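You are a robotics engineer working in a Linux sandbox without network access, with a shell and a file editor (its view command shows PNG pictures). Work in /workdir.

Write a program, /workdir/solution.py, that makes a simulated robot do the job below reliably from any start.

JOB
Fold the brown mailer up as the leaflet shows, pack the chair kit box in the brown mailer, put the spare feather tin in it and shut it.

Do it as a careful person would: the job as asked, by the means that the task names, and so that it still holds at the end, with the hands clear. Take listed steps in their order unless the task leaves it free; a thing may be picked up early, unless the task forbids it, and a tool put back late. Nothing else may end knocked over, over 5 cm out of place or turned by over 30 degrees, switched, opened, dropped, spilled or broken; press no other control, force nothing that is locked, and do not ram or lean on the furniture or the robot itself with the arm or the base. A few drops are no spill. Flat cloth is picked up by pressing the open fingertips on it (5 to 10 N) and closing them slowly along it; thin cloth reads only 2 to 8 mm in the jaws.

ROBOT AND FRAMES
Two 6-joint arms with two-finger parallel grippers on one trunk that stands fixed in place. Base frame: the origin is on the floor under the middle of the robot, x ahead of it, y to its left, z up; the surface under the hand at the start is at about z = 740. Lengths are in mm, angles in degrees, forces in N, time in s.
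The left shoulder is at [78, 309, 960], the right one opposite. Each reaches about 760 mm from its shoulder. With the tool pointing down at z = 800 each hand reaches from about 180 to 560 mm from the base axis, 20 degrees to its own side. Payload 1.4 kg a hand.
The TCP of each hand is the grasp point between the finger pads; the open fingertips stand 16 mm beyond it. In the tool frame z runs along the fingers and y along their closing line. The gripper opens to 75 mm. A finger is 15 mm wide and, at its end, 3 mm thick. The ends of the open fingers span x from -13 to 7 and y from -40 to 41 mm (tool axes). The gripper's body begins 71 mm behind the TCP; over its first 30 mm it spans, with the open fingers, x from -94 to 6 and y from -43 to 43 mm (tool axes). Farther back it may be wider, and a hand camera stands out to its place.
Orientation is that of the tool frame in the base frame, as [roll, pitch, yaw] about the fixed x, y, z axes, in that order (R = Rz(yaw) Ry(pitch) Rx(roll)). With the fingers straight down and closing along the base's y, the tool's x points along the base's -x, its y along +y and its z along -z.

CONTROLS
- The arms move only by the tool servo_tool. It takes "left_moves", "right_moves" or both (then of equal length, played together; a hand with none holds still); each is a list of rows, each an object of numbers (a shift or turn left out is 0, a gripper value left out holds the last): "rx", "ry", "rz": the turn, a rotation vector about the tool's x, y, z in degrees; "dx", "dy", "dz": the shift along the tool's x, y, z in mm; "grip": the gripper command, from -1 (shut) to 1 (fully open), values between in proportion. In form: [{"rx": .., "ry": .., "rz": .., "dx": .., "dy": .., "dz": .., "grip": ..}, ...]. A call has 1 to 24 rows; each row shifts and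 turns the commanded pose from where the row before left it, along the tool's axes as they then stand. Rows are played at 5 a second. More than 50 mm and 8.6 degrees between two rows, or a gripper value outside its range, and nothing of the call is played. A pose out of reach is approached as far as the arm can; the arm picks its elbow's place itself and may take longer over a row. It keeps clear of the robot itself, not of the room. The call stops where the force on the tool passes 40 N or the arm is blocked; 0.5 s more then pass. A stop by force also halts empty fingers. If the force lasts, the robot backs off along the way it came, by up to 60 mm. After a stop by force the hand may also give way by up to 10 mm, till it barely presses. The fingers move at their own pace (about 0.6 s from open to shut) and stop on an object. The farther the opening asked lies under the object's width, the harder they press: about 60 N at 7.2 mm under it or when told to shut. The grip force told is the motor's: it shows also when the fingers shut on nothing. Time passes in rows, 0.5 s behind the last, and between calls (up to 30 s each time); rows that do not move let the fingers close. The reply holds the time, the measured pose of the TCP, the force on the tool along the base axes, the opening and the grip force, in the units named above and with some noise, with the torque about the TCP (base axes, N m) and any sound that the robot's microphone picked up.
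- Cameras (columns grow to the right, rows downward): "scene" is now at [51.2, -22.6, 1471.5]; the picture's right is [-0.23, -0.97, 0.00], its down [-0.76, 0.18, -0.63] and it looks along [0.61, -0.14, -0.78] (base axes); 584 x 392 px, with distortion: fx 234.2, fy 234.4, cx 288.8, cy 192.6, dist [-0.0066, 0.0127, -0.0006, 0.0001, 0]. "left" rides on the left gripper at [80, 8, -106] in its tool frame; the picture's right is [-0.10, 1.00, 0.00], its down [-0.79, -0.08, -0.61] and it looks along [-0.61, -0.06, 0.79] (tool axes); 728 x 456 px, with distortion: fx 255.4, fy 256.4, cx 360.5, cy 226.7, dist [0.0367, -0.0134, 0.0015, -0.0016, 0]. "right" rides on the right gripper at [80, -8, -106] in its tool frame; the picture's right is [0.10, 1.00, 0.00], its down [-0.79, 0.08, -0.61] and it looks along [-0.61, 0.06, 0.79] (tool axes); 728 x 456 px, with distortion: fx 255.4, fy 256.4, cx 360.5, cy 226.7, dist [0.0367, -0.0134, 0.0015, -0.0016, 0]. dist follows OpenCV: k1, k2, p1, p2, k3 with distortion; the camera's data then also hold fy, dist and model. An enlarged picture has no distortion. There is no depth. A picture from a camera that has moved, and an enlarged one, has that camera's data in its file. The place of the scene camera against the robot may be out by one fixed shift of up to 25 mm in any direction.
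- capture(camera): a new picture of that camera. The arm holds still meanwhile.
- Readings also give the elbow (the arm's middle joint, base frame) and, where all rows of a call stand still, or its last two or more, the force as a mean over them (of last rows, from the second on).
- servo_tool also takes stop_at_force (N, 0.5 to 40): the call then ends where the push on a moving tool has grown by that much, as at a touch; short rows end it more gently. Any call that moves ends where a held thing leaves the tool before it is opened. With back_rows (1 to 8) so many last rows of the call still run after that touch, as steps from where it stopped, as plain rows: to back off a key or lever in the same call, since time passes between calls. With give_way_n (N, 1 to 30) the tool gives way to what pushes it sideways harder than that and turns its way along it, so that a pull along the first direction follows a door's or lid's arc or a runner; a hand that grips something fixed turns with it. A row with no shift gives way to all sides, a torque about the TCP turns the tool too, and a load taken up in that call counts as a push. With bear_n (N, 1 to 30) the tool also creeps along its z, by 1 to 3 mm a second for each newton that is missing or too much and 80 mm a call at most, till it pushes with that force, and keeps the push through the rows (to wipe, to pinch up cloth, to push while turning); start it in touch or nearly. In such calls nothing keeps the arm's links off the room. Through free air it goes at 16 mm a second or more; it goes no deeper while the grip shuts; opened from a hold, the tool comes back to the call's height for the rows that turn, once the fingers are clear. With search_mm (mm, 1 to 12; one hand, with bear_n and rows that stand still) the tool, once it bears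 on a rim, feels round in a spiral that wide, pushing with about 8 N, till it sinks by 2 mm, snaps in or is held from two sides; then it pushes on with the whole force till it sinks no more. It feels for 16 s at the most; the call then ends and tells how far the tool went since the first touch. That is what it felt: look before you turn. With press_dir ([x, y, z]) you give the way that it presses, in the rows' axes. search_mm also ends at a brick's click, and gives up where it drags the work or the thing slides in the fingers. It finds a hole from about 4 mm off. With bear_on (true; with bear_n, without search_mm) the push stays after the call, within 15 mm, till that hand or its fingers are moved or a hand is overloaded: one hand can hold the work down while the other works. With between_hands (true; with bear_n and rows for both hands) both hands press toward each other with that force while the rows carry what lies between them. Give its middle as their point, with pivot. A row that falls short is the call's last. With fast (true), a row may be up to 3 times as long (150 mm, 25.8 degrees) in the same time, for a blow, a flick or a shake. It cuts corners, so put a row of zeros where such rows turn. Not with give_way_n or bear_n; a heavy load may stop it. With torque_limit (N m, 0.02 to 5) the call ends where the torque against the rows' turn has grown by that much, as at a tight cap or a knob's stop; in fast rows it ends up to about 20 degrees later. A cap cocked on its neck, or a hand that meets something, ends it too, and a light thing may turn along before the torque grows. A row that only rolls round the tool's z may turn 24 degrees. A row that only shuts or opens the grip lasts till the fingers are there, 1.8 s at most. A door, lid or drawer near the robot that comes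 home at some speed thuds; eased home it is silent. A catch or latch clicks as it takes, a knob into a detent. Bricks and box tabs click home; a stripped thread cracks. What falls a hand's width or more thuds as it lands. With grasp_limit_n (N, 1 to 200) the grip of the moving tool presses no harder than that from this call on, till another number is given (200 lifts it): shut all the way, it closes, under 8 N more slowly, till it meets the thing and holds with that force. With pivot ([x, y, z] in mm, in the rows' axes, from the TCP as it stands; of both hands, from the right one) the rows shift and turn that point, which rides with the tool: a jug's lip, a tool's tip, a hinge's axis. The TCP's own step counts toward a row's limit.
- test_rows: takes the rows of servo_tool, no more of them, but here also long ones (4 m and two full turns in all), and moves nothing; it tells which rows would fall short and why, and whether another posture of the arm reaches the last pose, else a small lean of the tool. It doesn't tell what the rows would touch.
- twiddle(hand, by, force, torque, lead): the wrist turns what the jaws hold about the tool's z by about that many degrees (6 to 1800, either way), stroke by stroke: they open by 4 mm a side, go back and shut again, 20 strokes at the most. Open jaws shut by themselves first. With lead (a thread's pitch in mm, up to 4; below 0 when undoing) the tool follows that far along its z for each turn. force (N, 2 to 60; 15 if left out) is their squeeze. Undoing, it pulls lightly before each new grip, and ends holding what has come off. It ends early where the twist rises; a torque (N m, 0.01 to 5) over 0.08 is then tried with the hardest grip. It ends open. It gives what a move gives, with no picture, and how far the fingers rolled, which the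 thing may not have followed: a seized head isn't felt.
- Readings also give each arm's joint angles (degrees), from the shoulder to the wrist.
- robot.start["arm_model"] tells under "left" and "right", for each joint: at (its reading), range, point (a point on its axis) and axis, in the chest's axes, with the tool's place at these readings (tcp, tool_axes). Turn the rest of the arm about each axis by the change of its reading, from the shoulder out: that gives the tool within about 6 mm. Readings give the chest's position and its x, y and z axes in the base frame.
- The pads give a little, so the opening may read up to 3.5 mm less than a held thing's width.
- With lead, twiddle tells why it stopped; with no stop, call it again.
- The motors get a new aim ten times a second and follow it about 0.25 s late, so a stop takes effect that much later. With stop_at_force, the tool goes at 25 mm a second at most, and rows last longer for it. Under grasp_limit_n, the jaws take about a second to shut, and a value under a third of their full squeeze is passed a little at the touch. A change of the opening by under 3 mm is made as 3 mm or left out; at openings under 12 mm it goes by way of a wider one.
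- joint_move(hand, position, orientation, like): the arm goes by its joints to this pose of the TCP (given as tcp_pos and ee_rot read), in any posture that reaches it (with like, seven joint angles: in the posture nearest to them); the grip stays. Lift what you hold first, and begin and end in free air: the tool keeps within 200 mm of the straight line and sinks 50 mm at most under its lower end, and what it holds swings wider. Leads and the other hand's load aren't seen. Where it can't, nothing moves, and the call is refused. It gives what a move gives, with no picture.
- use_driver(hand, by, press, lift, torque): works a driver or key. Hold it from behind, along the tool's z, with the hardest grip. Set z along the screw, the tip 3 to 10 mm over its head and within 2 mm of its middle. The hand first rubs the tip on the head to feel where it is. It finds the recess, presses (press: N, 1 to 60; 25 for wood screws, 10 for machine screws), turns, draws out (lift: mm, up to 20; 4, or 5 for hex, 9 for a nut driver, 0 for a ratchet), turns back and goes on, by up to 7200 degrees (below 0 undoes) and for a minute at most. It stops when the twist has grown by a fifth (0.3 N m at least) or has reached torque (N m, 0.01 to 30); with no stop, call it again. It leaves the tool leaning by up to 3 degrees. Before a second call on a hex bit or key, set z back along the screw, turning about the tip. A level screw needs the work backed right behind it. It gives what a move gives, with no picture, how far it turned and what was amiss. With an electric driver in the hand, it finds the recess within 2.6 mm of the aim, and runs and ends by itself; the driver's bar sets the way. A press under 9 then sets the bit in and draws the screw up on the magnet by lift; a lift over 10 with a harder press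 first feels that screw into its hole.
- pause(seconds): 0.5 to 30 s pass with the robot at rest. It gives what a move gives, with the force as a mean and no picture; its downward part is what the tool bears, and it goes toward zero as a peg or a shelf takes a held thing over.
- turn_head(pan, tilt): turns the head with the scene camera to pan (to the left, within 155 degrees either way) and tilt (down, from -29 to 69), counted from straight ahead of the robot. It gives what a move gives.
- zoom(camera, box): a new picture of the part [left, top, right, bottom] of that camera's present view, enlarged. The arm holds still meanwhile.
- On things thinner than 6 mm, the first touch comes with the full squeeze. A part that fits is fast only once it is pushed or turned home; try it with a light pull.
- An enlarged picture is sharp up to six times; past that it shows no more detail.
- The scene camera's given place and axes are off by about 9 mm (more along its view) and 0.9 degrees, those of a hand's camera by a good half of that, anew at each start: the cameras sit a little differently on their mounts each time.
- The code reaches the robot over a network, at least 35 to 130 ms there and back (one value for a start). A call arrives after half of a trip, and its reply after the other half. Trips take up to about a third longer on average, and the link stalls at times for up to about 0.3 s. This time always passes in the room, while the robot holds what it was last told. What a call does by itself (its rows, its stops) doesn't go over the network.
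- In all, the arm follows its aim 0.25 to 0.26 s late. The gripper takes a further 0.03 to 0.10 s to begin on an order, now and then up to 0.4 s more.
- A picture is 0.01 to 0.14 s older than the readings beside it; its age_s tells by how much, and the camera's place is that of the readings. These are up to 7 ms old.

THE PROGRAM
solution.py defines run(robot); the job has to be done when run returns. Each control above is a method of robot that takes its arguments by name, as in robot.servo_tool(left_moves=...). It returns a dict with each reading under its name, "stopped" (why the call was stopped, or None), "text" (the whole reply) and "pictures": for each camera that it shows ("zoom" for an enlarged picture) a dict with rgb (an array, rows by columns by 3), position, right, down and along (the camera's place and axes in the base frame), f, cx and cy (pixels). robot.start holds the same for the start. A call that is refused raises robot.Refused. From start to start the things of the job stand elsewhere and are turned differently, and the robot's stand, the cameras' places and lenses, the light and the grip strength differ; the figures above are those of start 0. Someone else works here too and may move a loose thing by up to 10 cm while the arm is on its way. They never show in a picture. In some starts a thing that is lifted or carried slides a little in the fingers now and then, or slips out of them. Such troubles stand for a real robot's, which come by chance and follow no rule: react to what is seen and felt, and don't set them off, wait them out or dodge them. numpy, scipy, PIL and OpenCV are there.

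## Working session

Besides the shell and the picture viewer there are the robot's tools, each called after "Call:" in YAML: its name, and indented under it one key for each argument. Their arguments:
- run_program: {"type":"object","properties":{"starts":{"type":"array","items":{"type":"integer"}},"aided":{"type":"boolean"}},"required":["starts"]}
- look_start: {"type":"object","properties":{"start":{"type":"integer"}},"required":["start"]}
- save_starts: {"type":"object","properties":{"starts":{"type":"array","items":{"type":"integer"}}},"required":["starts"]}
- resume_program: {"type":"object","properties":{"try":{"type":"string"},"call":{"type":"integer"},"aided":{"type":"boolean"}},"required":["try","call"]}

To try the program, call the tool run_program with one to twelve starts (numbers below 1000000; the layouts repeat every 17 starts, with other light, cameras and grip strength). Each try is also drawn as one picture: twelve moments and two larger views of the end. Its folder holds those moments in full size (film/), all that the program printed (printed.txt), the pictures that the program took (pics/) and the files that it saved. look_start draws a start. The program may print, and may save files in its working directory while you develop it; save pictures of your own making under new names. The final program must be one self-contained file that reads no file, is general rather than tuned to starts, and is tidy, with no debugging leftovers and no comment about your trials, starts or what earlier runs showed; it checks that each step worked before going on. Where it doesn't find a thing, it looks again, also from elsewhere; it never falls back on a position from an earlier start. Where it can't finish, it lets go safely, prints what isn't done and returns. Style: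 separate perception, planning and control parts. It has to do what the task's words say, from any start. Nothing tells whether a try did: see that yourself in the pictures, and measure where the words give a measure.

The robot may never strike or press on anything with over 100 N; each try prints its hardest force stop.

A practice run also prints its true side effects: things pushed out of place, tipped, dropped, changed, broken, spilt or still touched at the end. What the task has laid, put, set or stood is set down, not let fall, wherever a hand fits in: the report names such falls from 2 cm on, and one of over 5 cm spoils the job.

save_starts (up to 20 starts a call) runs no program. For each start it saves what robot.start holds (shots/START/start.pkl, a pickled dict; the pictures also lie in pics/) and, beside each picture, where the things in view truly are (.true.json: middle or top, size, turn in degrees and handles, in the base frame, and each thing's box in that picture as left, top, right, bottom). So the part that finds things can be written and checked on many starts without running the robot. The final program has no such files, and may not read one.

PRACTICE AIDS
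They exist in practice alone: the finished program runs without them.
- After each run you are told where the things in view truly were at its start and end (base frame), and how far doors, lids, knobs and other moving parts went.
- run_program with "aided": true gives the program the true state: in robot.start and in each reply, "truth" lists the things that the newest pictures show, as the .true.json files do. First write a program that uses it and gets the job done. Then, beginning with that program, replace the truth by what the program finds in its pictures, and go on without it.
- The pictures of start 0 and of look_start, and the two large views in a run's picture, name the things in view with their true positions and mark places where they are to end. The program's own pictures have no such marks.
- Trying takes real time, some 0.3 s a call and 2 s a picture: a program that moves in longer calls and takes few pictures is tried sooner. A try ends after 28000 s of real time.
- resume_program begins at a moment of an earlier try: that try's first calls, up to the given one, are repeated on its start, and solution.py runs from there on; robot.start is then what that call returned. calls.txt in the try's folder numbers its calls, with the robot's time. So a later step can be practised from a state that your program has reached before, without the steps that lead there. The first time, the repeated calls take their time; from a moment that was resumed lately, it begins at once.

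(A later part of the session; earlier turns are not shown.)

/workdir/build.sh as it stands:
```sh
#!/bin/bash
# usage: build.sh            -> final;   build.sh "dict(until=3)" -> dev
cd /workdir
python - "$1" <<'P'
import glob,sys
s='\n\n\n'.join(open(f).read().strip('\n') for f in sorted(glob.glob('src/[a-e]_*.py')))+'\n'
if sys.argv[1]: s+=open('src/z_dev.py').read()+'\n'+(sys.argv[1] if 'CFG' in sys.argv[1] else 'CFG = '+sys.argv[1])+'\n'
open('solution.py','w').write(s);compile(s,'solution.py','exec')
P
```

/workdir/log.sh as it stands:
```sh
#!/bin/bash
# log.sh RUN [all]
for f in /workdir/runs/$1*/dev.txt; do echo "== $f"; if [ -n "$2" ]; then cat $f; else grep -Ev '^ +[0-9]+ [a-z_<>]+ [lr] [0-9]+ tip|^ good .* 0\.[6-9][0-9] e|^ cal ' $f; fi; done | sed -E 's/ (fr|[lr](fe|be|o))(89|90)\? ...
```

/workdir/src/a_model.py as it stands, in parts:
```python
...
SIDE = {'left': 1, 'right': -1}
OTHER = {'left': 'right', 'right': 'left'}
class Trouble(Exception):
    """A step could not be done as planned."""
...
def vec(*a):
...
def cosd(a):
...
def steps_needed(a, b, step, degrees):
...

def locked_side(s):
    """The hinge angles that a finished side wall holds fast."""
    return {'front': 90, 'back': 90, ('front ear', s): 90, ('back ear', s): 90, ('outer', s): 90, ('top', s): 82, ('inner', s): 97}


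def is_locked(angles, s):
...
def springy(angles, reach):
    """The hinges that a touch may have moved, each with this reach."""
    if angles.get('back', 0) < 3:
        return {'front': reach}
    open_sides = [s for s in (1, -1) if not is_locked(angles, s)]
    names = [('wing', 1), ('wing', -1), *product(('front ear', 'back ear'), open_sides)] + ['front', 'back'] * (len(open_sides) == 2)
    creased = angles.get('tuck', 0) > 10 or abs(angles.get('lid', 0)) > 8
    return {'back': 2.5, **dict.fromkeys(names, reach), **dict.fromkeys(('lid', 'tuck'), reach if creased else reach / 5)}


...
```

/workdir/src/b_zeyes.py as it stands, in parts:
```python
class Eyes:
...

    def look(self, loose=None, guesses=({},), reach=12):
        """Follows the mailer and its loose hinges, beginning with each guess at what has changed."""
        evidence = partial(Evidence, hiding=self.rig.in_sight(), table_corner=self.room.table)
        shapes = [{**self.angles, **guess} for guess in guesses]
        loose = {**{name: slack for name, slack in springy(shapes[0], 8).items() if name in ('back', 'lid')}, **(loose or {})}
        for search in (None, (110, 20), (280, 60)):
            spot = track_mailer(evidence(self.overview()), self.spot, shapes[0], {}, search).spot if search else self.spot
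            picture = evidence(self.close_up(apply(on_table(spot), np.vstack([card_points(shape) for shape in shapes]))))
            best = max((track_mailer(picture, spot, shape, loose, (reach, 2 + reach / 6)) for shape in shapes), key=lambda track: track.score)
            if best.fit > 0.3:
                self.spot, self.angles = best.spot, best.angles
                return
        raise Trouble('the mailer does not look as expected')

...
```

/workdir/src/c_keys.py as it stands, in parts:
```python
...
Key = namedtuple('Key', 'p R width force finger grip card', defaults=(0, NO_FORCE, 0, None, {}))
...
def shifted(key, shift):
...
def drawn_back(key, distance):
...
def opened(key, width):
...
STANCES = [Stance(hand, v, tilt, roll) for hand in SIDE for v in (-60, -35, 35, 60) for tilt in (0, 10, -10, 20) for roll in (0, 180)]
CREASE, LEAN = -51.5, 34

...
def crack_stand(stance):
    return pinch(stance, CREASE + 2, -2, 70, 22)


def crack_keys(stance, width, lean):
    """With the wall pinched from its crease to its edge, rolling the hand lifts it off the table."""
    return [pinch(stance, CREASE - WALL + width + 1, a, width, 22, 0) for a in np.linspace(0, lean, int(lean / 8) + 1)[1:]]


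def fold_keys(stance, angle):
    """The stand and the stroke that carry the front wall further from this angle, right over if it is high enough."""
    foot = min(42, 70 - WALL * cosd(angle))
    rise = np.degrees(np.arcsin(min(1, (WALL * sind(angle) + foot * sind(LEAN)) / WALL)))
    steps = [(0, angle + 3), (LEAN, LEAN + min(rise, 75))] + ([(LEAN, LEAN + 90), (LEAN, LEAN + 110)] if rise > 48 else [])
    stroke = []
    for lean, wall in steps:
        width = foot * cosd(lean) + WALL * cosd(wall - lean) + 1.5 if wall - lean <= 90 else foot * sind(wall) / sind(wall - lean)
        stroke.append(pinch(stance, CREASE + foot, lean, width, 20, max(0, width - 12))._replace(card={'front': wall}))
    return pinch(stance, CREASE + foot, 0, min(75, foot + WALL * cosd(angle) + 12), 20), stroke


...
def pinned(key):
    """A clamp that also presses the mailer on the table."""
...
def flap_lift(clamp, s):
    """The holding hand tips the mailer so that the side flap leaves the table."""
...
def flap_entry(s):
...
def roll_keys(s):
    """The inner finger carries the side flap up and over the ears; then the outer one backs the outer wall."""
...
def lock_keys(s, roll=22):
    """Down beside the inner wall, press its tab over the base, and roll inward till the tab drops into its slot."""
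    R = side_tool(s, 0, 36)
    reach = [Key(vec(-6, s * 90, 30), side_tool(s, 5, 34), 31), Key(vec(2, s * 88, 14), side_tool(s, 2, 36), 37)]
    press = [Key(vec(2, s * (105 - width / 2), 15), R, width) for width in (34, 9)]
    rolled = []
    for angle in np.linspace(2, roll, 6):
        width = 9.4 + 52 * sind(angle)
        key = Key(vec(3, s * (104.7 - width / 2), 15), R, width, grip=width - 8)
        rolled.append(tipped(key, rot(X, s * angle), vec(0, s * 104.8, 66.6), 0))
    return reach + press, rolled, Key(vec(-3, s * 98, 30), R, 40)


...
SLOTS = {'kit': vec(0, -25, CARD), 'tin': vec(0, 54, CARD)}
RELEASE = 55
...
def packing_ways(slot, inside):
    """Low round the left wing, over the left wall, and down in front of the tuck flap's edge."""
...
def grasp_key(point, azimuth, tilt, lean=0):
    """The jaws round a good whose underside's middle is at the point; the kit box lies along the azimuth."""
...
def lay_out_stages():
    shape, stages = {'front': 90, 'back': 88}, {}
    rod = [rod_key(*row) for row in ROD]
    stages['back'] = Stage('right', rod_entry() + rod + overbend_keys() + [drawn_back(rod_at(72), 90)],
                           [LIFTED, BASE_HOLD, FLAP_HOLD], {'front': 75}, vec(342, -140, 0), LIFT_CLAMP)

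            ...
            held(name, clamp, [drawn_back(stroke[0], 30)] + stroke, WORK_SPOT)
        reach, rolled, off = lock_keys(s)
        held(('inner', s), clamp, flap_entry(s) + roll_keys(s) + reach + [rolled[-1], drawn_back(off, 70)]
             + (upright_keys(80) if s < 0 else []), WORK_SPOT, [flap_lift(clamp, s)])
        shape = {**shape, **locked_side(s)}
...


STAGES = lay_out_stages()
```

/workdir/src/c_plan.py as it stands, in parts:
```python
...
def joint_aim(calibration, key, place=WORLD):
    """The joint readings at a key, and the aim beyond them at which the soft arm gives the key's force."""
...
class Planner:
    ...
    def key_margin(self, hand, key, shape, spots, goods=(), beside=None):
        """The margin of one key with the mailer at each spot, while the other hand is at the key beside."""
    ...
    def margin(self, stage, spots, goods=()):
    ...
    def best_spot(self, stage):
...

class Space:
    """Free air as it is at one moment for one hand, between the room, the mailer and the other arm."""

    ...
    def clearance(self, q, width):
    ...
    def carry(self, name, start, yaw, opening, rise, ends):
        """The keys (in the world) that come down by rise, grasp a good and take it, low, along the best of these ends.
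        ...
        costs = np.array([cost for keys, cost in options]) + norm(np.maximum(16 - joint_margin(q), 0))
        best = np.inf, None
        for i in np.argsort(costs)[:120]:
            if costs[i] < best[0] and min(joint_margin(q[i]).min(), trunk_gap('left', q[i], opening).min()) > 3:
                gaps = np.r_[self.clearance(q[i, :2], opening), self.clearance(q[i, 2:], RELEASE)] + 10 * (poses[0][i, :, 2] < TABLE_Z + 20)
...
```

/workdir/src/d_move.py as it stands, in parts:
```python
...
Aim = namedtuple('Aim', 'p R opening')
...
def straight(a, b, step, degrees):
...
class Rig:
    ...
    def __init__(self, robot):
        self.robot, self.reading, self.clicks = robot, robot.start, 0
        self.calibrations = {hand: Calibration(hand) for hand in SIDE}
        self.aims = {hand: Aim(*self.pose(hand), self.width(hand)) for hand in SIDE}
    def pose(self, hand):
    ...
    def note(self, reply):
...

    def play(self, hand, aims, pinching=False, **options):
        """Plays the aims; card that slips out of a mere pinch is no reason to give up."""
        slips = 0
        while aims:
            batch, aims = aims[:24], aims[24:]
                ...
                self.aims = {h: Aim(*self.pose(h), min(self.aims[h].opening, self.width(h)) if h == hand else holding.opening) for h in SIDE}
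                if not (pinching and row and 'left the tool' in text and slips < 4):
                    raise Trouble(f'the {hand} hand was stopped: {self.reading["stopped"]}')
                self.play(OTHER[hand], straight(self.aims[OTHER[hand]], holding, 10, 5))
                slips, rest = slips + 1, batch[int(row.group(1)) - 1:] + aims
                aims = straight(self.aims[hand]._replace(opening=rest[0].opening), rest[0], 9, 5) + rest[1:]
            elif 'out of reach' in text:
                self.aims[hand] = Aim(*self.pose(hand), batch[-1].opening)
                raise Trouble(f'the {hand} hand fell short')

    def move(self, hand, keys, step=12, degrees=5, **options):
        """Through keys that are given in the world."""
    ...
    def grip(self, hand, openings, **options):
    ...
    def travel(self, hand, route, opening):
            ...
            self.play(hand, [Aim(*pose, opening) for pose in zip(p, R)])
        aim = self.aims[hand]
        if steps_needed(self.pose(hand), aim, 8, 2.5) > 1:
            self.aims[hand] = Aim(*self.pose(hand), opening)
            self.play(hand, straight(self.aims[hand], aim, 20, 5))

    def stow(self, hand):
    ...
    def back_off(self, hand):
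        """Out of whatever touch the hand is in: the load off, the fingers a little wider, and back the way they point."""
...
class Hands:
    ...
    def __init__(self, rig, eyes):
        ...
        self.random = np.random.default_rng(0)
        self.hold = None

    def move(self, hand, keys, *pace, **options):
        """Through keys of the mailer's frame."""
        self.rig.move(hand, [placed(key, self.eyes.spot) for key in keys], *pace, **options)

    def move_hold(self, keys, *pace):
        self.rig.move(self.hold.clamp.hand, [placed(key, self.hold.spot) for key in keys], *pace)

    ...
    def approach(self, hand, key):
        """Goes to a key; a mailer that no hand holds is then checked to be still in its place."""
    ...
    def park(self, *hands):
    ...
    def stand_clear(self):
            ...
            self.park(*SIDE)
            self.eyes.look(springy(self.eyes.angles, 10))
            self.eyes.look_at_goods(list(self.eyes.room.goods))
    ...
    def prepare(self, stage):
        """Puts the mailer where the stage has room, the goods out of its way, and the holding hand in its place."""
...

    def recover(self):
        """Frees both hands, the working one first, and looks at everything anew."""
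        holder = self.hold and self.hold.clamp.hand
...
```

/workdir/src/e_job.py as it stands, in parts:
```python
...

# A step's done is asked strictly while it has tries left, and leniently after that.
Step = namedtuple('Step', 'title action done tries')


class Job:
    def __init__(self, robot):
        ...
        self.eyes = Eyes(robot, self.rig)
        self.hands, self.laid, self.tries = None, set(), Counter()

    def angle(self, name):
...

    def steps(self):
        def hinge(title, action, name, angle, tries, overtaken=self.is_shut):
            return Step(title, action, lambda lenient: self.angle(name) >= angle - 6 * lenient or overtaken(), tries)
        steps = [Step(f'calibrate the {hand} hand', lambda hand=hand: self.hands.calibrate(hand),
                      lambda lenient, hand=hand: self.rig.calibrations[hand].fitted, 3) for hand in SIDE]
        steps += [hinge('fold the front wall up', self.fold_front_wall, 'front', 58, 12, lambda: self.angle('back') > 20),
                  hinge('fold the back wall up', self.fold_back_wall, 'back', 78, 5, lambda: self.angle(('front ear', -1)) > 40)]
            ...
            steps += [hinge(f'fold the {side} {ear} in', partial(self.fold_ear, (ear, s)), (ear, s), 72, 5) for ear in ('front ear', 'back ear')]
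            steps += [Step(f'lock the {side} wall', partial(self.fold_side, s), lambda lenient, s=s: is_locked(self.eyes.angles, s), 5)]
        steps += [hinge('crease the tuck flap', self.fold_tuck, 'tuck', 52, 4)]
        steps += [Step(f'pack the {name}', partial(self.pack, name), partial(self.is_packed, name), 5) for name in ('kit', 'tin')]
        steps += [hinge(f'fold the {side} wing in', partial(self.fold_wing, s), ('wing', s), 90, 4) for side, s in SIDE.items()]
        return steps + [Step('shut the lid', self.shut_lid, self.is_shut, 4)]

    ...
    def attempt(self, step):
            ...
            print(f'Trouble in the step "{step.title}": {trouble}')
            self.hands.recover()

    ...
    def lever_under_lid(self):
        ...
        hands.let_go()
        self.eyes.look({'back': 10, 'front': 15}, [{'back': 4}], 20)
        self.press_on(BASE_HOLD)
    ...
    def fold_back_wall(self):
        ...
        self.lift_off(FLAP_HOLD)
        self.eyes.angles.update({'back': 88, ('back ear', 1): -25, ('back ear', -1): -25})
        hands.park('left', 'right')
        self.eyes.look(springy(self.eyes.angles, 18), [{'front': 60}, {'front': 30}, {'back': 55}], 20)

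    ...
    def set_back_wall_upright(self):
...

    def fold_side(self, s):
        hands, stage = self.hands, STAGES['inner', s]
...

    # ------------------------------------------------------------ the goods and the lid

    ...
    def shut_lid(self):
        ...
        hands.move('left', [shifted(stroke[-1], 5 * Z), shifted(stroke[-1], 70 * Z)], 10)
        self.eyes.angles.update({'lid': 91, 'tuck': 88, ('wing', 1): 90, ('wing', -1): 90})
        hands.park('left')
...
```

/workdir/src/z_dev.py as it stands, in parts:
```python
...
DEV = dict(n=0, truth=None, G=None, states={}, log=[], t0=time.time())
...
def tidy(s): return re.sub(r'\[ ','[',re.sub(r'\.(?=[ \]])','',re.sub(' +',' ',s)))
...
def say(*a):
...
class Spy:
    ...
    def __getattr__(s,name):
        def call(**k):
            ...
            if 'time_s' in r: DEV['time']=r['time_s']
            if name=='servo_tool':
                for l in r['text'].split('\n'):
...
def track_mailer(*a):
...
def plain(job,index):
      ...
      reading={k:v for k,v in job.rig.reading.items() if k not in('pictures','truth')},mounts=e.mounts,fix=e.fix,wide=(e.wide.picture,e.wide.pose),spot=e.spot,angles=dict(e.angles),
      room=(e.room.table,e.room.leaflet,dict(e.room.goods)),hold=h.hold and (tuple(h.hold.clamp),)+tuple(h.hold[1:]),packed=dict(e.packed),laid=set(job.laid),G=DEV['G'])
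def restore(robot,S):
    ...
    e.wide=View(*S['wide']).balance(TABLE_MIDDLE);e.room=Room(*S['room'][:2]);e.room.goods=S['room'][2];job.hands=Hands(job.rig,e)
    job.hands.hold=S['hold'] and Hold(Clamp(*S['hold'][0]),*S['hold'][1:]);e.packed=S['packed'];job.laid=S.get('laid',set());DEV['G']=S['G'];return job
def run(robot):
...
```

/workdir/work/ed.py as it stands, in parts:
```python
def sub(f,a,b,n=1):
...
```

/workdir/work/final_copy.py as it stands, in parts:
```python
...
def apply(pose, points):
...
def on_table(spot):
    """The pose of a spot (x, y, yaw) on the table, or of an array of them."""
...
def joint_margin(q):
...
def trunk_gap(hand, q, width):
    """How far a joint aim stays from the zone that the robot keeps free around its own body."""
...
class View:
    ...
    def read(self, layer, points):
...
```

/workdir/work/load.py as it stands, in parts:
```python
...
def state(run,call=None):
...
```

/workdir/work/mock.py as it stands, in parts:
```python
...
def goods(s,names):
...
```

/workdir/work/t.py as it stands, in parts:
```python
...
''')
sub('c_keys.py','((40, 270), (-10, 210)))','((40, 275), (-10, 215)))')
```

```bash
cd /workdir/work; cat > e1.py <<'E'
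exec(open('ed.py').read())
# --- Rig: shortfalls, slips, exact re-aim
sub('d_move.py',"""        self.robot, self.reading, self.clicks = robot, robot.start, 0
""","""        self.robot, self.reading, self.clicks, self.adrift = robot, robot.start, 0, set()
""")
sub('d_move.py','''    def play(self, hand, aims, pinching=False, **options):
        """Plays the aims; card that slips out of a mere pinch is no reason to give up."""
        slips = 0
        while aims:''','''    def play(self, hand, aims, pinching=False, slips=0, **options):
        """Plays the aims; card that slips out of a mere pinch is no reason to give up."""
        while aims:''')
sub('d_move.py',"""                if not (pinching and row and 'left the tool' in text and slips < 4):
                    raise Trouble(f'the {hand} hand was stopped: {self.reading["stopped"]}')
                self.play(OTHER[hand], straight(self.aims[OTHER[hand]], holding, 10, 5))
                slips, rest = slips + 1, batch[int(row.group(1)) - 1:] + aims
                aims = straight(self.aims[hand]._replace(opening=rest[0].opening), rest[0], 9, 5) + rest[1:]
            elif 'out of reach' in text:
                self.aims[hand] = Aim(*self.pose(hand), batch[-1].opening)
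                raise Trouble(f'the {hand} hand fell short')
""","""                if not (pinching and row and 'left the tool' in text and slips < 5):
                    self.adrift.update(SIDE)
                    raise Trouble(f'the {hand} hand was stopped: {self.reading["stopped"]}')
                slips, rest = slips + 1, batch[int(row.group(1)) - 1:] + aims
                self.play(OTHER[hand], straight(self.aims[OTHER[hand]], holding, 10, 5), True, slips)
                aims = straight(self.aims[hand]._replace(opening=rest[0].opening), rest[0], 9, 5) + rest[1:]
            elif 'out of reach' in text:
                p, R = self.pose(hand)
                self.aims[hand] = Aim(batch[-1].p if 'short by 0.0 mm' in text else p, R, batch[-1].opening)
                self.adrift.add(hand)
                if aims or steps_needed(self.aims[hand], batch[-1], 25, 10) > 1:
                    raise Trouble(f'the {hand} hand fell short')
""")
sub('d_move.py',"""        aim = self.aims[hand]
        if steps_needed(self.pose(hand), aim, 8, 2.5) > 1:
            self.aims[hand] = Aim(*self.pose(hand), opening)
            self.play(hand, straight(self.aims[hand], aim, 20, 5))
""","""        if hand in self.adrift or steps_needed(self.pose(hand), self.aims[hand], 10, 3) > 1:
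            self.anchor(hand)

    def anchor(self, hand):
        \"\"\"After a stop or a shortfall it is not exactly known what the hand was told; a joint move settles that.\"\"\"
        p, R, _ = self.aims[hand]
        with suppress(self.robot.Refused):
            self.note(self.robot.joint_move(hand=hand, position=p.tolist(), like=list(self.reading[hand + '_joint angles']),
                                            orientation=Rotation.from_matrix(R).as_euler('xyz', degrees=True).tolist()))
            self.adrift.discard(hand)
""")
# --- recovery
sub('d_move.py','''    def recover(self):
        """Frees both hands, the working one first, and looks at everything anew."""''','''    def recover(self, outcomes):
        """Frees both hands, the working one first, and looks at everything anew, with guesses at what came of the step."""''')
sub('d_move.py',"""            self.hold = None
            self.rig.back_off(holder)
        with suppress(Trouble):
            self.eyes.look(springy(self.eyes.angles, 60))
        self.park(*SIDE)
        self.eyes.look(springy(self.eyes.angles, 60))
""","""            self.hold = None
            with suppress(Trouble):
                self.rig.back_off(holder)
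        with suppress(Trouble):
            self.eyes.look({}, [{}, *outcomes], spring=40)
        self.park(*SIDE)
        self.eyes.look({}, [{}, *outcomes], spring=40)
""")
sub('d_move.py',"self.eyes.look(springy(self.eyes.angles, 10))","self.eyes.look(spring=10)")
sub('b_zeyes.py','''    def look(self, loose=None, guesses=({},), reach=12):
        """Follows the mailer and its loose hinges, beginning with each guess at what has changed."""
''','''    def look(self, loose=None, guesses=({},), reach=12, spring=0, hidden=False):
        """Follows the mailer and its hinges, beginning with each guess at what has changed.

        Loose tells how far single hinges may be off, spring how far all that a touch can move; a mailer that is
        mostly hidden by an arm need not fit the picture as well.
        """
        def slack(shape):
            usual = {name: degrees for name, degrees in springy(shape, spring or 8).items() if spring or name in ('back', 'lid')}
            return {**usual, **(loose or {})}
''')
sub('b_zeyes.py',"""        loose = {**{name: slack for name, slack in springy(shapes[0], 8).items() if name in ('back', 'lid')}, **(loose or {})}
""","")
sub('b_zeyes.py',"track_mailer(picture, spot, shape, loose, (reach, 2 + reach / 6))","track_mailer(picture, spot, shape, slack(shape), (reach, 2 + reach / 6))")
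sub('b_zeyes.py',"if best.fit > 0.3:","if best.fit > (0.18 if hidden and not search else 0.3):")
sub('a_model.py',"""    creased = angles""","""    names += [(part, s) for s in open_sides for part in SIDE_PARTS if angles.get(('outer', s), 0) > 15]
    creased = angles""")
sub('a_model.py',"""def locked_side(s):""","""SIDE_PARTS = 'outer', 'top', 'inner'


def locked_side(s):""")
sub('e_job.py',"self.eyes.look(springy(self.eyes.angles, 18), [{'front': 60}, {'front': 30}, {'back': 55}], 20)","self.eyes.look({}, [{'front': 60}, {'front': 30}, {'back': 55}], 20, spring=18)")
sub('e_job.py',"self.eyes.look({'back': 10, 'front': 15}, [{'back': 4}], 20)","self.eyes.look({'back': 10, 'front': 15}, [{'back': 4}], 20, hidden=True)")
# --- steps
sub('e_job.py',"""# A step's done is asked strictly while it has tries left, and leniently after that.
Step = namedtuple('Step', 'title action done tries')
""","""# A step's done is asked strictly while it has tries left, and leniently after that. Its outcomes are the hinge
# angles that it may leave behind when it is broken off.
Step = namedtuple('Step', 'title action done tries outcomes', defaults=((),))
RAISED_BACK = {'back': 88, ('back ear', 1): -25, ('back ear', -1): -25}
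SHUT = {'lid': 91, 'tuck': 88, ('wing', 1): 90, ('wing', -1): 90}


def half_rolled(s):
    return {(part, s): 52 for part in SIDE_PARTS}
""")
sub('e_job.py',"self.hands, self.laid, self.tries = None, set(), Counter()","self.hands, self.laid, self.clicks_before, self.tries = None, set(), {}, Counter()")
sub('e_job.py',"""    def steps(self):
        def hinge(title, action, name, angle, tries, overtaken=self.is_shut):
            return Step(title, action, lambda lenient: self.angle(name) >= angle - 6 * lenient or overtaken(), tries)
""","""    def has_clicked(self, s):
        return self.rig.clicks > self.clicks_before.get(s, np.inf)

    def steps(self):
        def hinge(title, action, name, angle, tries, overtaken=self.is_shut):
            outcomes = [{name: share * angle} for share in (0.35, 0.7, 1.15)] + [RAISED_BACK] * (name == 'back')
            return Step(title, action, lambda lenient: self.angle(name) >= angle - 6 * lenient or overtaken(), tries, outcomes)
""")
sub('e_job.py',"'front', 58, 12,","'front', 58, 20,")
sub('e_job.py',"""            steps += [Step(f'lock the {side} wall', partial(self.fold_side, s), lambda lenient, s=s: is_locked(self.eyes.angles, s), 5)]
""","""            steps += [Step(f'lock the {side} wall', partial(self.fold_side, s),
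                           lambda lenient, s=s: is_locked(self.eyes.angles, s) and (lenient or self.has_clicked(s)),
                           5, [locked_side(s), half_rolled(s)])]
""")
sub('e_job.py',"self.shut_lid, self.is_shut, 4)]","self.shut_lid, self.is_shut, 4, [{'lid': 20}, {'lid': 55}, SHUT])]")
sub('e_job.py',"self.hands.recover()","self.hands.recover(step.outcomes)")
sub('e_job.py',"self.eyes.angles.update({'back': 88, ('back ear', 1): -25, ('back ear', -1): -25})","self.eyes.angles.update(RAISED_BACK)")
sub('e_job.py',"self.eyes.angles.update({'lid': 91, 'tuck': 88, ('wing', 1): 90, ('wing', -1): 90})","self.eyes.angles.update(SHUT)")
s=open('/workdir/src/e_job.py').read();a=s.index("    def fold_side(self, s):");b=s.index("    # ------------------------------------------------------------ the goods and the lid")
s=s[:a]+'''    def roll_side_flap(self, s):
        hands, stage, entry = self.hands, STAGES['inner', s], flap_entry(s)
        if s < 0 and self.angle('back') < 87:
            self.set_back_wall_upright()
        hands.approach(stage.hand, entry[0])
        hands.move_hold([flap_lift(stage.clamp, s)], 5, 1)
        hands.move(stage.hand, entry, 9)
        hands.move_hold([stage.clamp.key, pinned(stage.clamp.key)], 4)
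        self.eyes.look({('outer', s): 8})
        self.clicks_before[s] = self.rig.clicks
        hands.move(stage.hand, roll_keys(s), 9, pinching=True, grasp_limit_n=15)

    def fold_side(self, s):
        hands, hand, (reach, _, off, clear) = self.hands, STAGES['inner', s].hand, lock_keys(s)
        hands.prepare(STAGES['inner', s])
        if is_locked(self.eyes.angles, s):
            hands.approach(hand, shifted(opened(reach[0], 45), 60 * Z))
            reach[0] = opened(reach[0], 45)
        else:
            self.roll_side_flap(s)
        for roll in (22, 28, 16):
            hands.move(hand, reach, 4, pinching=True, grasp_limit_n=60)
            self.rig.grip(hand, [0] * 3, pinching=True, grasp_limit_n=22)
            hands.move(hand, lock_keys(s, roll)[1], 8, 2, pinching=True)
            hands.move(hand, [off], 12, 4, pinching=True)
            if self.has_clicked(s):
                break
            reach = reach[-3:]
        hands.move(hand, [clear])
        hands.park(hand)
        self.eyes.look({('wing', s): 20, **dict.fromkeys(half_rolled(s), 12)}, [locked_side(s), half_rolled(s), {}])
        if is_locked(self.eyes.angles, s):
            self.eyes.angles.update(locked_side(s))

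'''+s[b:];open('/workdir/src/e_job.py','w').write(s)
sub('c_keys.py',"    return reach + press, rolled, Key(vec(-3, s * 98, 30), R, 40)","    return reach + press, rolled, Key(vec(-3, s * 98, 30), R, 40), Key(vec(-11, s * 98, 90), R, 40)")
sub('c_keys.py',"reach, rolled, off = lock_keys(s)","reach, rolled, _, clear = lock_keys(s)")
sub('c_keys.py',"[rolled[-1], drawn_back(off, 70)]","[rolled[-1], clear]")
sub('c_keys.py',"-2, 70, 22)","-2, 70, PINCH_FORCE)")
sub('c_keys.py',"a, width, 22, 0)","a, width, PINCH_FORCE, 0)")
sub('c_keys.py',"lean, width, 20, max(0, width - 12))","lean, width, PINCH_FORCE, max(0, width - 12))")
sub('c_keys.py',"WALL * cosd(angle) + 12), 20), stroke","WALL * cosd(angle) + 12), PINCH_FORCE), stroke")
sub('c_keys.py',"CREASE, LEAN = -51.5, 34","CREASE, LEAN, PINCH_FORCE = -51.5, 34, 19.5")
# dev tail
sub('z_dev.py',"laid=set(job.laid),","laid=set(job.laid),clicks=(job.rig.clicks,dict(job.clicks_before)),")
sub('z_dev.py',"DEV['G']=S['G'];return job","DEV['G']=S['G'];job.rig.clicks,job.clicks_before=S.get('clicks',(0,{s:-1 for s in (1,-1) if is_locked(e.angles,s)}));return job")
sub('z_dev.py',"""            if name=='servo_tool':""","""            if name=='joint_move': say('   anchor',DEV['n'],k['hand'],vec(*r[k['hand']+'_tcp_pos'])-k['position'],r['stopped'])
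            if name=='servo_tool':""")
E
python e1.py; cat lk.py | head -40
```

```text
exec(open('/workdir/work/load.py').read())
def looks(run):
    out=[]
    for f in sorted(glob.glob('/workdir/runs/%s*/looks.pkl'%run)):
        h=open(f,'rb')
        while True:
            try: d=pickle.load(h)
            except EOFError: break
            if d['picture'] is not None: out.append(dict(d,tracks=[],run=f.split('/')[-2]))
            out[-1]['tracks'].append((d['args'],d['got']))
    return out
def evid(d): return Evidence(View(d['picture'],d['pose']).balance(TABLE_MIDDLE),d['arms'],state(d['run'])[0]['room'][0])
def fmt(A,T={}): return ' '.join('%s%.0f'%(short(n)[:3],a)+('(%.0f)'%T[n] if n in T and abs(T[n]-a)>2.5 else '') for n,a in A.items() if abs(a)>2 or abs(T.get(n,0))>2)
def score(ev,spot,A):
    (s,),(w,)=ev.support(on_table(spot),ev.rim(spot,A),1.1);return '%.0f/%.0f=%.2f'%(s,w,s/(w+20))
```

```bash
cd /workdir/work; cat load.py; ../build.sh; cat > t1.py <<'E'
exec(open('lk.py').read())
S,P=state('106_start37',284)
print(S['spot'],S['room'][2],S['cal']['left'][4])
st=STAGES['pack']
for name,key in [('a',grasp_key(vec(8,190,35),-90,15)),('b',grasp_key(vec(2,175,92),-90,15)),('c',grasp_key(vec(-16,140,92),-90,15)),('d',grasp_key(vec(-16,50,89),-90,15))]:
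    out=[]
    for spot in (S['spot'],st.best,st.best+[15,0,0],st.best+[0,0,-8]):
        q,aim=joint_aim(P.calibrations['left'],key,on_table(spot))
        out.append('%.0f/%.0f/%.0f'%(joint_margin(q),trunk_gap('left',q,55),P.key_margin('left',key,st.shape,spot[None])[0]))
    print(name,out)
print(P.margin(st,[S['spot'],st.best]),P.best_spot(st))
E
timeout 200 python t1.py
```

```text
import sys,pickle,glob,time,warnings,json
warnings.simplefilter('ignore')
for f in sorted(glob.glob('/workdir/src/[a-e]_*.py')): exec(compile(open(f).read(),f,'exec'))
np.set_printoptions(precision=1,suppress=True,linewidth=190)
def saveims(ims,cols=3,name='/workdir/work/m1.png'):
    h=max(i.shape[0] for i in ims);w=max(i.shape[1] for i in ims)
    ims=[np.pad(np.clip(np.nan_to_num(i),0,255).astype(np.uint8),((0,h-i.shape[0]),(0,w-i.shape[1]),(0,0))) for i in ims];ims+=[ims[0]*0]*(-len(ims)%cols)
    cv2.imwrite(name,np.vstack([np.hstack(ims[i:i+cols]) for i in range(0,len(ims),cols)])[...,::-1])
def pname(n):
    w=n.replace('brown mailer','').split();s={'left':1,'right':-1}.get(w[0]);r=' '.join(w[1:] if s else w)
    r={'front wall':'front','back wall':'back','tuck flap':'tuck','outer wall':'outer','wall top':'top','inner wall':'inner','lid wing':'wing'}.get(r,r)
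    return (r,s) if s else r
def tangles(truth): return {pname(t['name']):t['now'] for t in truth if 'now' in t}
def short(n): return n if isinstance(n,str) else 'rl'[n[1]>0]+''.join(w[0] for w in n[0].split())
def overlay(ev,spot,angles):
    im=ev.view.rgb*(.6+.4*ev.clear[...,None]);s=ev.rim(spot,angles);px=ev.view.project(apply(on_table(spot),s[0][0]))
    for p,w,r,b in zip(px,s[3][0],s[4][0],s[5][0]):
        if w>0 and r and ev.view.shows(p): im[int(round(p[1])),int(round(p[0]))]=(0,255,255) if b else (255,0,0)
    return im
def state(run,call=None):
    S=pickle.load(open(glob.glob('/workdir/runs/%s*/states.pkl'%run)[0],'rb'));S=S[call or max(S)]
    cal={h:Calibration(h,v) if v is not None else Calibration(h) for h,v in S['cal'].items()};room=Room(*S['room'][:2]);room.goods=S['room'][2]
    return S,Planner(cal,room)
[ 394.8 -139.6    0. ] {'kit': array([283.5, 313.5, -79. ]), 'tin': array([278.5, 198.5,   0. ])} [17.9  8.  -2.1  0.3 -0.4  0. ]
a ['51/166/47', '41/71/37', '44/86/37', '46/98/41']
b ['40/167/40', '49/82/49', '51/96/51', '50/105/50']
c ['39/149/39', '52/76/39', '51/90/39', '49/94/39']
d ['29/149/26', '44/99/27', '43/113/27', '43/106/26']
[-20.3  -6.4] [354. -90.  29.]
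```

```bash
cd /workdir; ./log.sh 106_start37 | tail -32 | cut -c1-220; cd work; cat > t1.py <<'E'
exec(open('lk.py').read())
A=pickle.load(open('/workdir/runs/106_start37/states.pkl','rb'));print(list(A))
for call in [k for k in A if k>=284][:3]:
  S,P=state('106_start37',call)
  print(call,S['spot'],S['room'][2],S['angles'].get('lid'))
  st=STAGES['pack']
  for name,key in [('a',grasp_key(vec(8,190,35),-90,15)),('b',grasp_key(vec(2,175,92),-90,15)),('c',grasp_key(vec(-16,140,92),-90,15)),('d',grasp_key(vec(-16,50,89),-90,15))]:
    out=[]
    for spot in (S['spot'],P.best_spot(st)):
        q,aim=joint_aim(P.calibrations['left'],key,on_table(spot))
        out.append('%.0f/%.0f/%.0f'%(joint_margin(q),trunk_gap('left',q,55),P.key_margin('left',key,st.shape,spot[None])[0]))
    print(name,out)
  print(P.margin(st,[S['spot'],st.best]),P.best_spot(st))
E
timeout 200 python t1.py
```

```text
 carry 250 [355 -192 16]
 look 252 0.55:178 [354 -194 17] e[0.3 -0.7 -0.5] ba90 lfe88 lbe-29
 look 259 0.55:179/0.53:174/0.52:172 [355 -194 17] e[0.1 -0.7 -0.5] ba90 lfe88 lbe86
STEP 9 lock the left wall call 259 t=626.1 real 715 
 take 259 ('right', 'side', -6, 34, 0)
 carry 259 [391 -136 2]
 look 261 0.54:164 [388 -137 2] e[0.3 -1.2 -0.4] ba90 lfe88 lbe86
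 look 266 0.52:150 [388 -136 2] e[0.3 -0.4 -0.1] ba90 lfe88? lbe86? lo9 lt0(5) li0(4)
 >> 271 heard: click
 look 275 0.46:128/0.14:35/0.06:19 [392 -138 2] e[0.1 -0.6 0.4] ba90 lt79(83) li107(96)
STEP 10 crease the tuck flap call 275 t=669.1 real 774 
 look 284 0.46:109 [395 -140 0] e[0.1 -1 -0.4] ba90 li-24 tu72
STEP 11 pack the kit call 284 t=694.7 real 809 
 take 284 ('right', 'side', -6, 34, 0)
 carry 285 [354 -90 29]
 look 287 0.49:143 [349 -90 30] e[-0.6 -1.1 0.1] ba89 li-23 tu71
 look 290 0.50:193 [350 -88 30] e[0.3 -0.9 0.1] ba89? li-22? tu65? lw3?
 set_aside 291 kit
 look 301 0.52:202 [350 -88 30] e[0.3 -0.9 0.1] ba89? li-22? tu65? lw3?
STEP 11 pack the kit call 302 t=738.5 real 852 
 set_aside 302 kit
 look 312 0.52:202 [350 -88 30] e[0.3 -0.9 0.1] ba89? li-22? tu65? lw3?
STEP 11 pack the kit call 313 t=763.2 real 872 
 set_aside 313 kit
 look 323 0.52:201 [350 -88 30] e[0.3 -0.9 0.1] ba89? li-22? tu65? lw3?
STEP 11 pack the kit call 324 t=788.6 real 893 
 set_aside 324 kit
 look 334 0.53:204 [350 -88 30] e[0.3 -0.9 0.1] ba89? li-22? tu65? lw3?
STEP 11 pack the kit call 335 t=814.0 real 914 
 set_aside 335 kit
 look 345 0.53:204 [350 -88 30] e[0.3 -0.9 0.1] ba89? li-22? tu65? lw3?
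END 346 839.5 real 935 [350 -88 30] e[0.3 -0.9 0.1] ba89? li-22? tu65? lw3?
[8, 37, 63, 87, 96, 105, 111, 118, 125, 133, 169, 182, 190, 233, 250, 259, 275, 284, 302, 313, 324, 335, 346]
284 [ 394.8 -139.6    0. ] {'kit': array([283.5, 313.5, -79. ]), 'tin': array([278.5, 198.5,   0. ])} -24.0
a ['51/166/47', '36/28/28']
b ['40/167/40', '45/47/45']
c ['39/149/39', '53/48/35']
d ['29/149/26', '45/86/27']
[-20.3  -6.4] [354. -90.  29.]
302 [349.6 -87.8  30.5] {'kit': array([312.5, 318.5, -79. ]), 'tin': array([278.5, 198.5,   0. ])} -21.668
a ['35/19/19', '36/28/28']
b ['44/40/39', '45/47/45']
c ['52/42/35', '53/48/35']
d ['46/81/27', '45/86/27']
[10.  -6.4] [354. -90.  29.]
313 [349.6 -87.8  30.5] {'kit': array([312. , 319.5, -79. ]), 'tin': array([278.5, 198.5,   0. ])} -21.668
a ['35/19/19', '36/28/28']
b ['44/40/39', '45/47/45']
c ['52/42/35', '53/48/35']
d ['46/81/27', '45/86/27']
[10.  -6.4] [354. -90.  29.]
```

```bash
cd /workdir/work; cat > t1.py <<'E'
exec(open('lk.py').read())
S,P=state('106_start37',302)
print(S['room'][:2])
far=(np.array([[100,-600,1000.]]*3),np.array([0,0,10.]))
def probe(spot,name='kit'):
    sp=Space(P,'left',spot,S['angles'],far,[g for g in P.room.goods if g!=name])
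    for way in packing_ways(SLOTS[name],False):
      for tilt in (0,15,28):
        keys=[grasp_key(p,spot[2]-90,tilt) for p in apply(on_table(spot),way)]
        q=np.array([joint_aim(P.calibrations['left'],k)[0] for k in keys])
        print(tilt,'tg',trunk_gap('left',q,75).round()[:4],'cl',sp.clearance(q,RELEASE).round())
    try:
        g=P.room.goods[name];k=sp.carry(name,on_table(g)[0],g[2],75,70*Z,[(apply(on_table(spot),w),spot[2]-90) for w in packing_ways(SLOTS[name],False)]);print('ok')
    except NoWay as e: print(e)
probe(S['spot'])
st=STAGES['pack']
for yaw in (10,17,24,30):
  for x in (350,364,378):
    print(x,yaw,[ (y,int(P.margin(st,vec(x,y,yaw))[0])) for y in (-130,-110,-90,-70,-50,-30)])
E
timeout 200 python t1.py
```

```text
(array([ 185., -545.]), array([494., 298.,  -2.]))
0 tg [15. 18. 36. 38.] cl [-2.  3.  9. 22. 22. 24.  8. 11.  1.]
15 tg [ 7. 10. 32. 34.] cl [ 8. 11. 18. 13. 13. 15.  9. 12.  1.]
28 tg [-8. -3. 26. 28.] cl [-4.  1. 37. 21. 13. 13.  9. 10.  0.]
0 tg [-2.  3. 21. 38.] cl [11. 16. 24. 22. 22. 24.  8. 11.  1.]
15 tg [-10.  -5.  17.  34.] cl [ 3.  8. 29. 13. 13. 15.  9. 12.  1.]
28 tg [-17. -12.  13.  28.] cl [-13.  -8.  26.  21.  13.  13.   9.  10.   0.]
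0 tg [33. 16. 36. 38.] cl [ 4.  3.  9. 22. 22. 24.  8. 11.  1.]
15 tg [25.  8. 32. 34.] cl [18. 12. 18. 13. 13. 15.  9. 12.  1.]
28 tg [10. -6. 26. 28.] cl [14. -2. 37. 21. 13. 13.  9. 10.  0.]
0 tg [  2. -10.  21.  38.] cl [15.  3. 24. 22. 22. 24.  8. 11.  1.]
15 tg [ -6. -17.  17.  34.] cl [ 7. -5. 29. 13. 13. 15.  9. 12.  1.]
28 tg [-18. -24.  13.  28.] cl [-14. -12.  26.  21.  13.  13.   9.  10.   0.]
no way was found to carry the kit
350 10 [(-130, -10), (-110, -11), (-90, -13), (-70, -14), (-50, -15), (-30, -17)]
364 10 [(-130, -11), (-110, -12), (-90, -14), (-70, -15), (-50, -17), (-30, -17)]
378 10 [(-130, -12), (-110, -14), (-90, -14), (-70, -16), (-50, -17), (-30, -19)]
350 17 [(-130, -1), (-110, -3), (-90, -5), (-70, -6), (-50, -8), (-30, -10)]
364 17 [(-130, -11), (-110, -5), (-90, -6), (-70, -8), (-50, -10), (-30, -12)]
378 17 [(-130, -11), (-110, -6), (-90, -8), (-70, -9), (-50, -11), (-30, -13)]
350 24 [(-130, 7), (-110, 6), (-90, 3), (-70, 2), (-50, 0), (-30, -1)]
364 24 [(-130, -11), (-110, 3), (-90, 2), (-70, 0), (-50, -1), (-30, -4)]
378 24 [(-130, -11), (-110, 2), (-90, 0), (-70, 0), (-50, -3), (-30, -5)]
350 30 [(-130, 7), (-110, 10), (-90, 10), (-70, 10), (-50, 8), (-30, 6)]
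364 30 [(-130, -11), (-110, 10), (-90, 10), (-70, 8), (-50, 6), (-30, 3)]
378 30 [(-130, -11), (-110, 8), (-90, 8), (-70, 6), (-50, 4), (-30, 2)]
```

```bash
cd /workdir/work; cat > t1.py <<'E'
exec(open('lk.py').read())
S,P=state('106_start37',302)
far=(np.array([[100,-600,1000.]]*3),np.array([0,0,10.]))
src=open('/workdir/src/c_plan.py').read();a=src.index('class Space');code=src[a:].replace("        best = np.inf, None\n","""        best = np.inf, None
        for i in np.argsort(costs)[:12]: print(round(costs[i],1),poses[0][i,8,:2].round(),'jm',joint_margin(q[i]).min().round(),'tg',trunk_gap('left', q[i], opening).round()[:12],'cl',self.clearance(q[i],RELEASE).round()[:12])
""");exec(code)
spot=S['spot'];name='kit'
sp=Space(P,'left',spot,S['angles'],far,[g for g in P.room.goods if g!=name])
try:
    g=P.room.goods[name];k=sp.carry(name,on_table(g)[0],g[2],75,70*Z,[(apply(on_table(spot),w),spot[2]-90) for w in packing_ways(SLOTS[name],False)]);print('ok')
except NoWay as e: print(e)
E
timeout 200 python t1.py
```

```text
4.6 [281. 171.] jm 23.0 tg [66. 61. 61. 56. 53. 53. 53. 50. 30. 25.  8. 32.] cl [75.  5. 35. 35. 35. 21. 16. 16. 16. 18. 12. 18.]
4.6 [265. 122.] jm 23.0 tg [66. 61. 61. 54. 53. 53. 42. 22. 14.  7. 10. 32.] cl [75.  5. 35. 35. 26. 16. 16. 16.  2.  8. 11. 18.]
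4.7 [250. 114.] jm 23.0 tg [ 66.  61.  61.  54.  53.  53.  37.   9.  -0. -10.  -5.  17.] cl [75.  5. 35. 35. 24. 16. 16. 19.  8.  3.  8. 29.]
4.7 [297. 191.] jm 17.0 tg [ 66.  61.  61.  54.  53.  53.  53.  53.  46.  -6. -17.  17.] cl [75.  5. 35. 35. 35. 26. 17. 16. 16.  7. -5. 29.]
6.9 [281. 171.] jm 19.0 tg [69. 51. 53. 56. 37. 17. 13. 13. 13. 25.  8. 32.] cl [75.  5. 35. 35. 35. 21. 16. 16. 16. 18. 12. 18.]
6.9 [265. 122.] jm 19.0 tg [69. 51. 53. 53. 37. 17. 13. 13. 13.  7. 10. 32.] cl [75.  5. 35. 35. 31. 21. 16. 12. 16.  8. 11. 18.]
7.0 [250. 114.] jm 19.0 tg [ 69.  51.  53.  53.  37.  17.  13.  13.   9. -10.  -5.  17.] cl [75.  5. 35. 35. 30. 21. 16. 16. 17.  3.  8. 29.]
7.1 [297. 191.] jm 17.0 tg [ 69.  51.  53.  53.  37.  17.  13.  14.  21.  -6. -17.  17.] cl [75.  5. 35. 35. 35. 21. 16. 16. 16.  7. -5. 29.]
8.1 [281. 171.] jm 25.0 tg [77. 69. 69. 62. 59. 58. 57. 52. 31. 25.  8. 32.] cl [75.  5. 35. 35. 35. 24. 19. 18. 16. 18. 12. 18.]
8.1 [265. 122.] jm 26.0 tg [77. 69. 69. 60. 59. 58. 46. 24. 15.  7. 10. 32.] cl [75.  5. 35. 35. 30. 20. 19. 16.  1.  8. 11. 18.]
8.2 [250. 114.] jm 25.0 tg [ 77.  69.  69.  60.  59.  58.  40.  11.   1. -10.  -5.  17.] cl [75.  5. 35. 35. 28. 20. 19. 19.  6.  3.  8. 29.]
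8.2 [297. 191.] jm 17.0 tg [ 77.  69.  69.  60.  59.  58.  57.  56.  47.  -6. -17.  17.] cl [75.  5. 35. 35. 35. 29. 20. 18. 17.  7. -5. 29.]
no way was found to carry the kit
```

```bash
cd /workdir/work; cat > t1.py <<'E'
exec(open('lk.py').read())
S,P=state('106_start37',302)
far=(np.array([[100,-600,1000.]]*3),np.array([0,0,10.]))
src=open('/workdir/src/c_plan.py').read();a=src.index('class Space');code=src[a:].replace("        best = np.inf, None\n","""        best = np.inf, None
        for i in np.argsort(costs)[:2]: print(round(costs[i],1),'tg',trunk_gap('left', q[i], opening).round(),'\\ncl',self.clearance(q[i],RELEASE).round(),self.clearance((q[i, 2:-2] + q[i, 3:-1]) / 2, RELEASE).round(),self.clearance(q[i, :2], opening).round())
""");exec(code)
spot=S['spot'];name='kit'
sp=Space(P,'left',spot,S['angles'],far,[g for g in P.room.goods if g!=name])
try:
    g=P.room.goods[name];k=sp.carry(name,on_table(g)[0],g[2],75,70*Z,[(apply(on_table(spot),w),spot[2]-90) for w in packing_ways(SLOTS[name],False)]);print('ok')
except NoWay as e: print(e)
print(S['angles'])
E
timeout 200 python t1.py
```

```text
4.6 tg [ 66.  61.  61.  56.  53.  53.  53.  50.  30.  25.   8.  32.  34.  72. 110. 105. 113. 109.] 
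cl [75.  5. 35. 35. 35. 21. 16. 16. 16. 18. 12. 18. 13. 13. 15.  9. 12.  1.] [35. 35. 29. 17. 16. 16. 16.  0. 23. 11. 12. 12. 15. 12.] [70.  5.]
4.6 tg [ 66.  61.  61.  54.  53.  53.  42.  22.  14.   7.  10.  32.  34.  72. 110. 105. 113. 109.] 
cl [75.  5. 35. 35. 26. 16. 16. 16.  2.  8. 11. 18. 13. 13. 15.  9. 12.  1.] [35. 35. 19. 16. 17. 11. -0. 10. 22. 11. 12. 12. 15. 12.] [70.  5.]
no way was found to carry the kit
{'front': 90, 'back': np.float64(89.12), 'lid': np.float64(-21.668), ('back ear', 1): 90, ('back ear', -1): 90, 'tuck': np.float64(65.4), ('front ear', 1): 90, ('wing', 1): np.float64(3.3999999999999995), ('front ear', -1): 90, ('wing', -1): np.float64(1.100000000000001), ('outer', -1): 90, ('top', -1): 82, ('inner', -1): 97, ('outer', 1): 90, ('top', 1): 82, ('inner', 1): 97}
```

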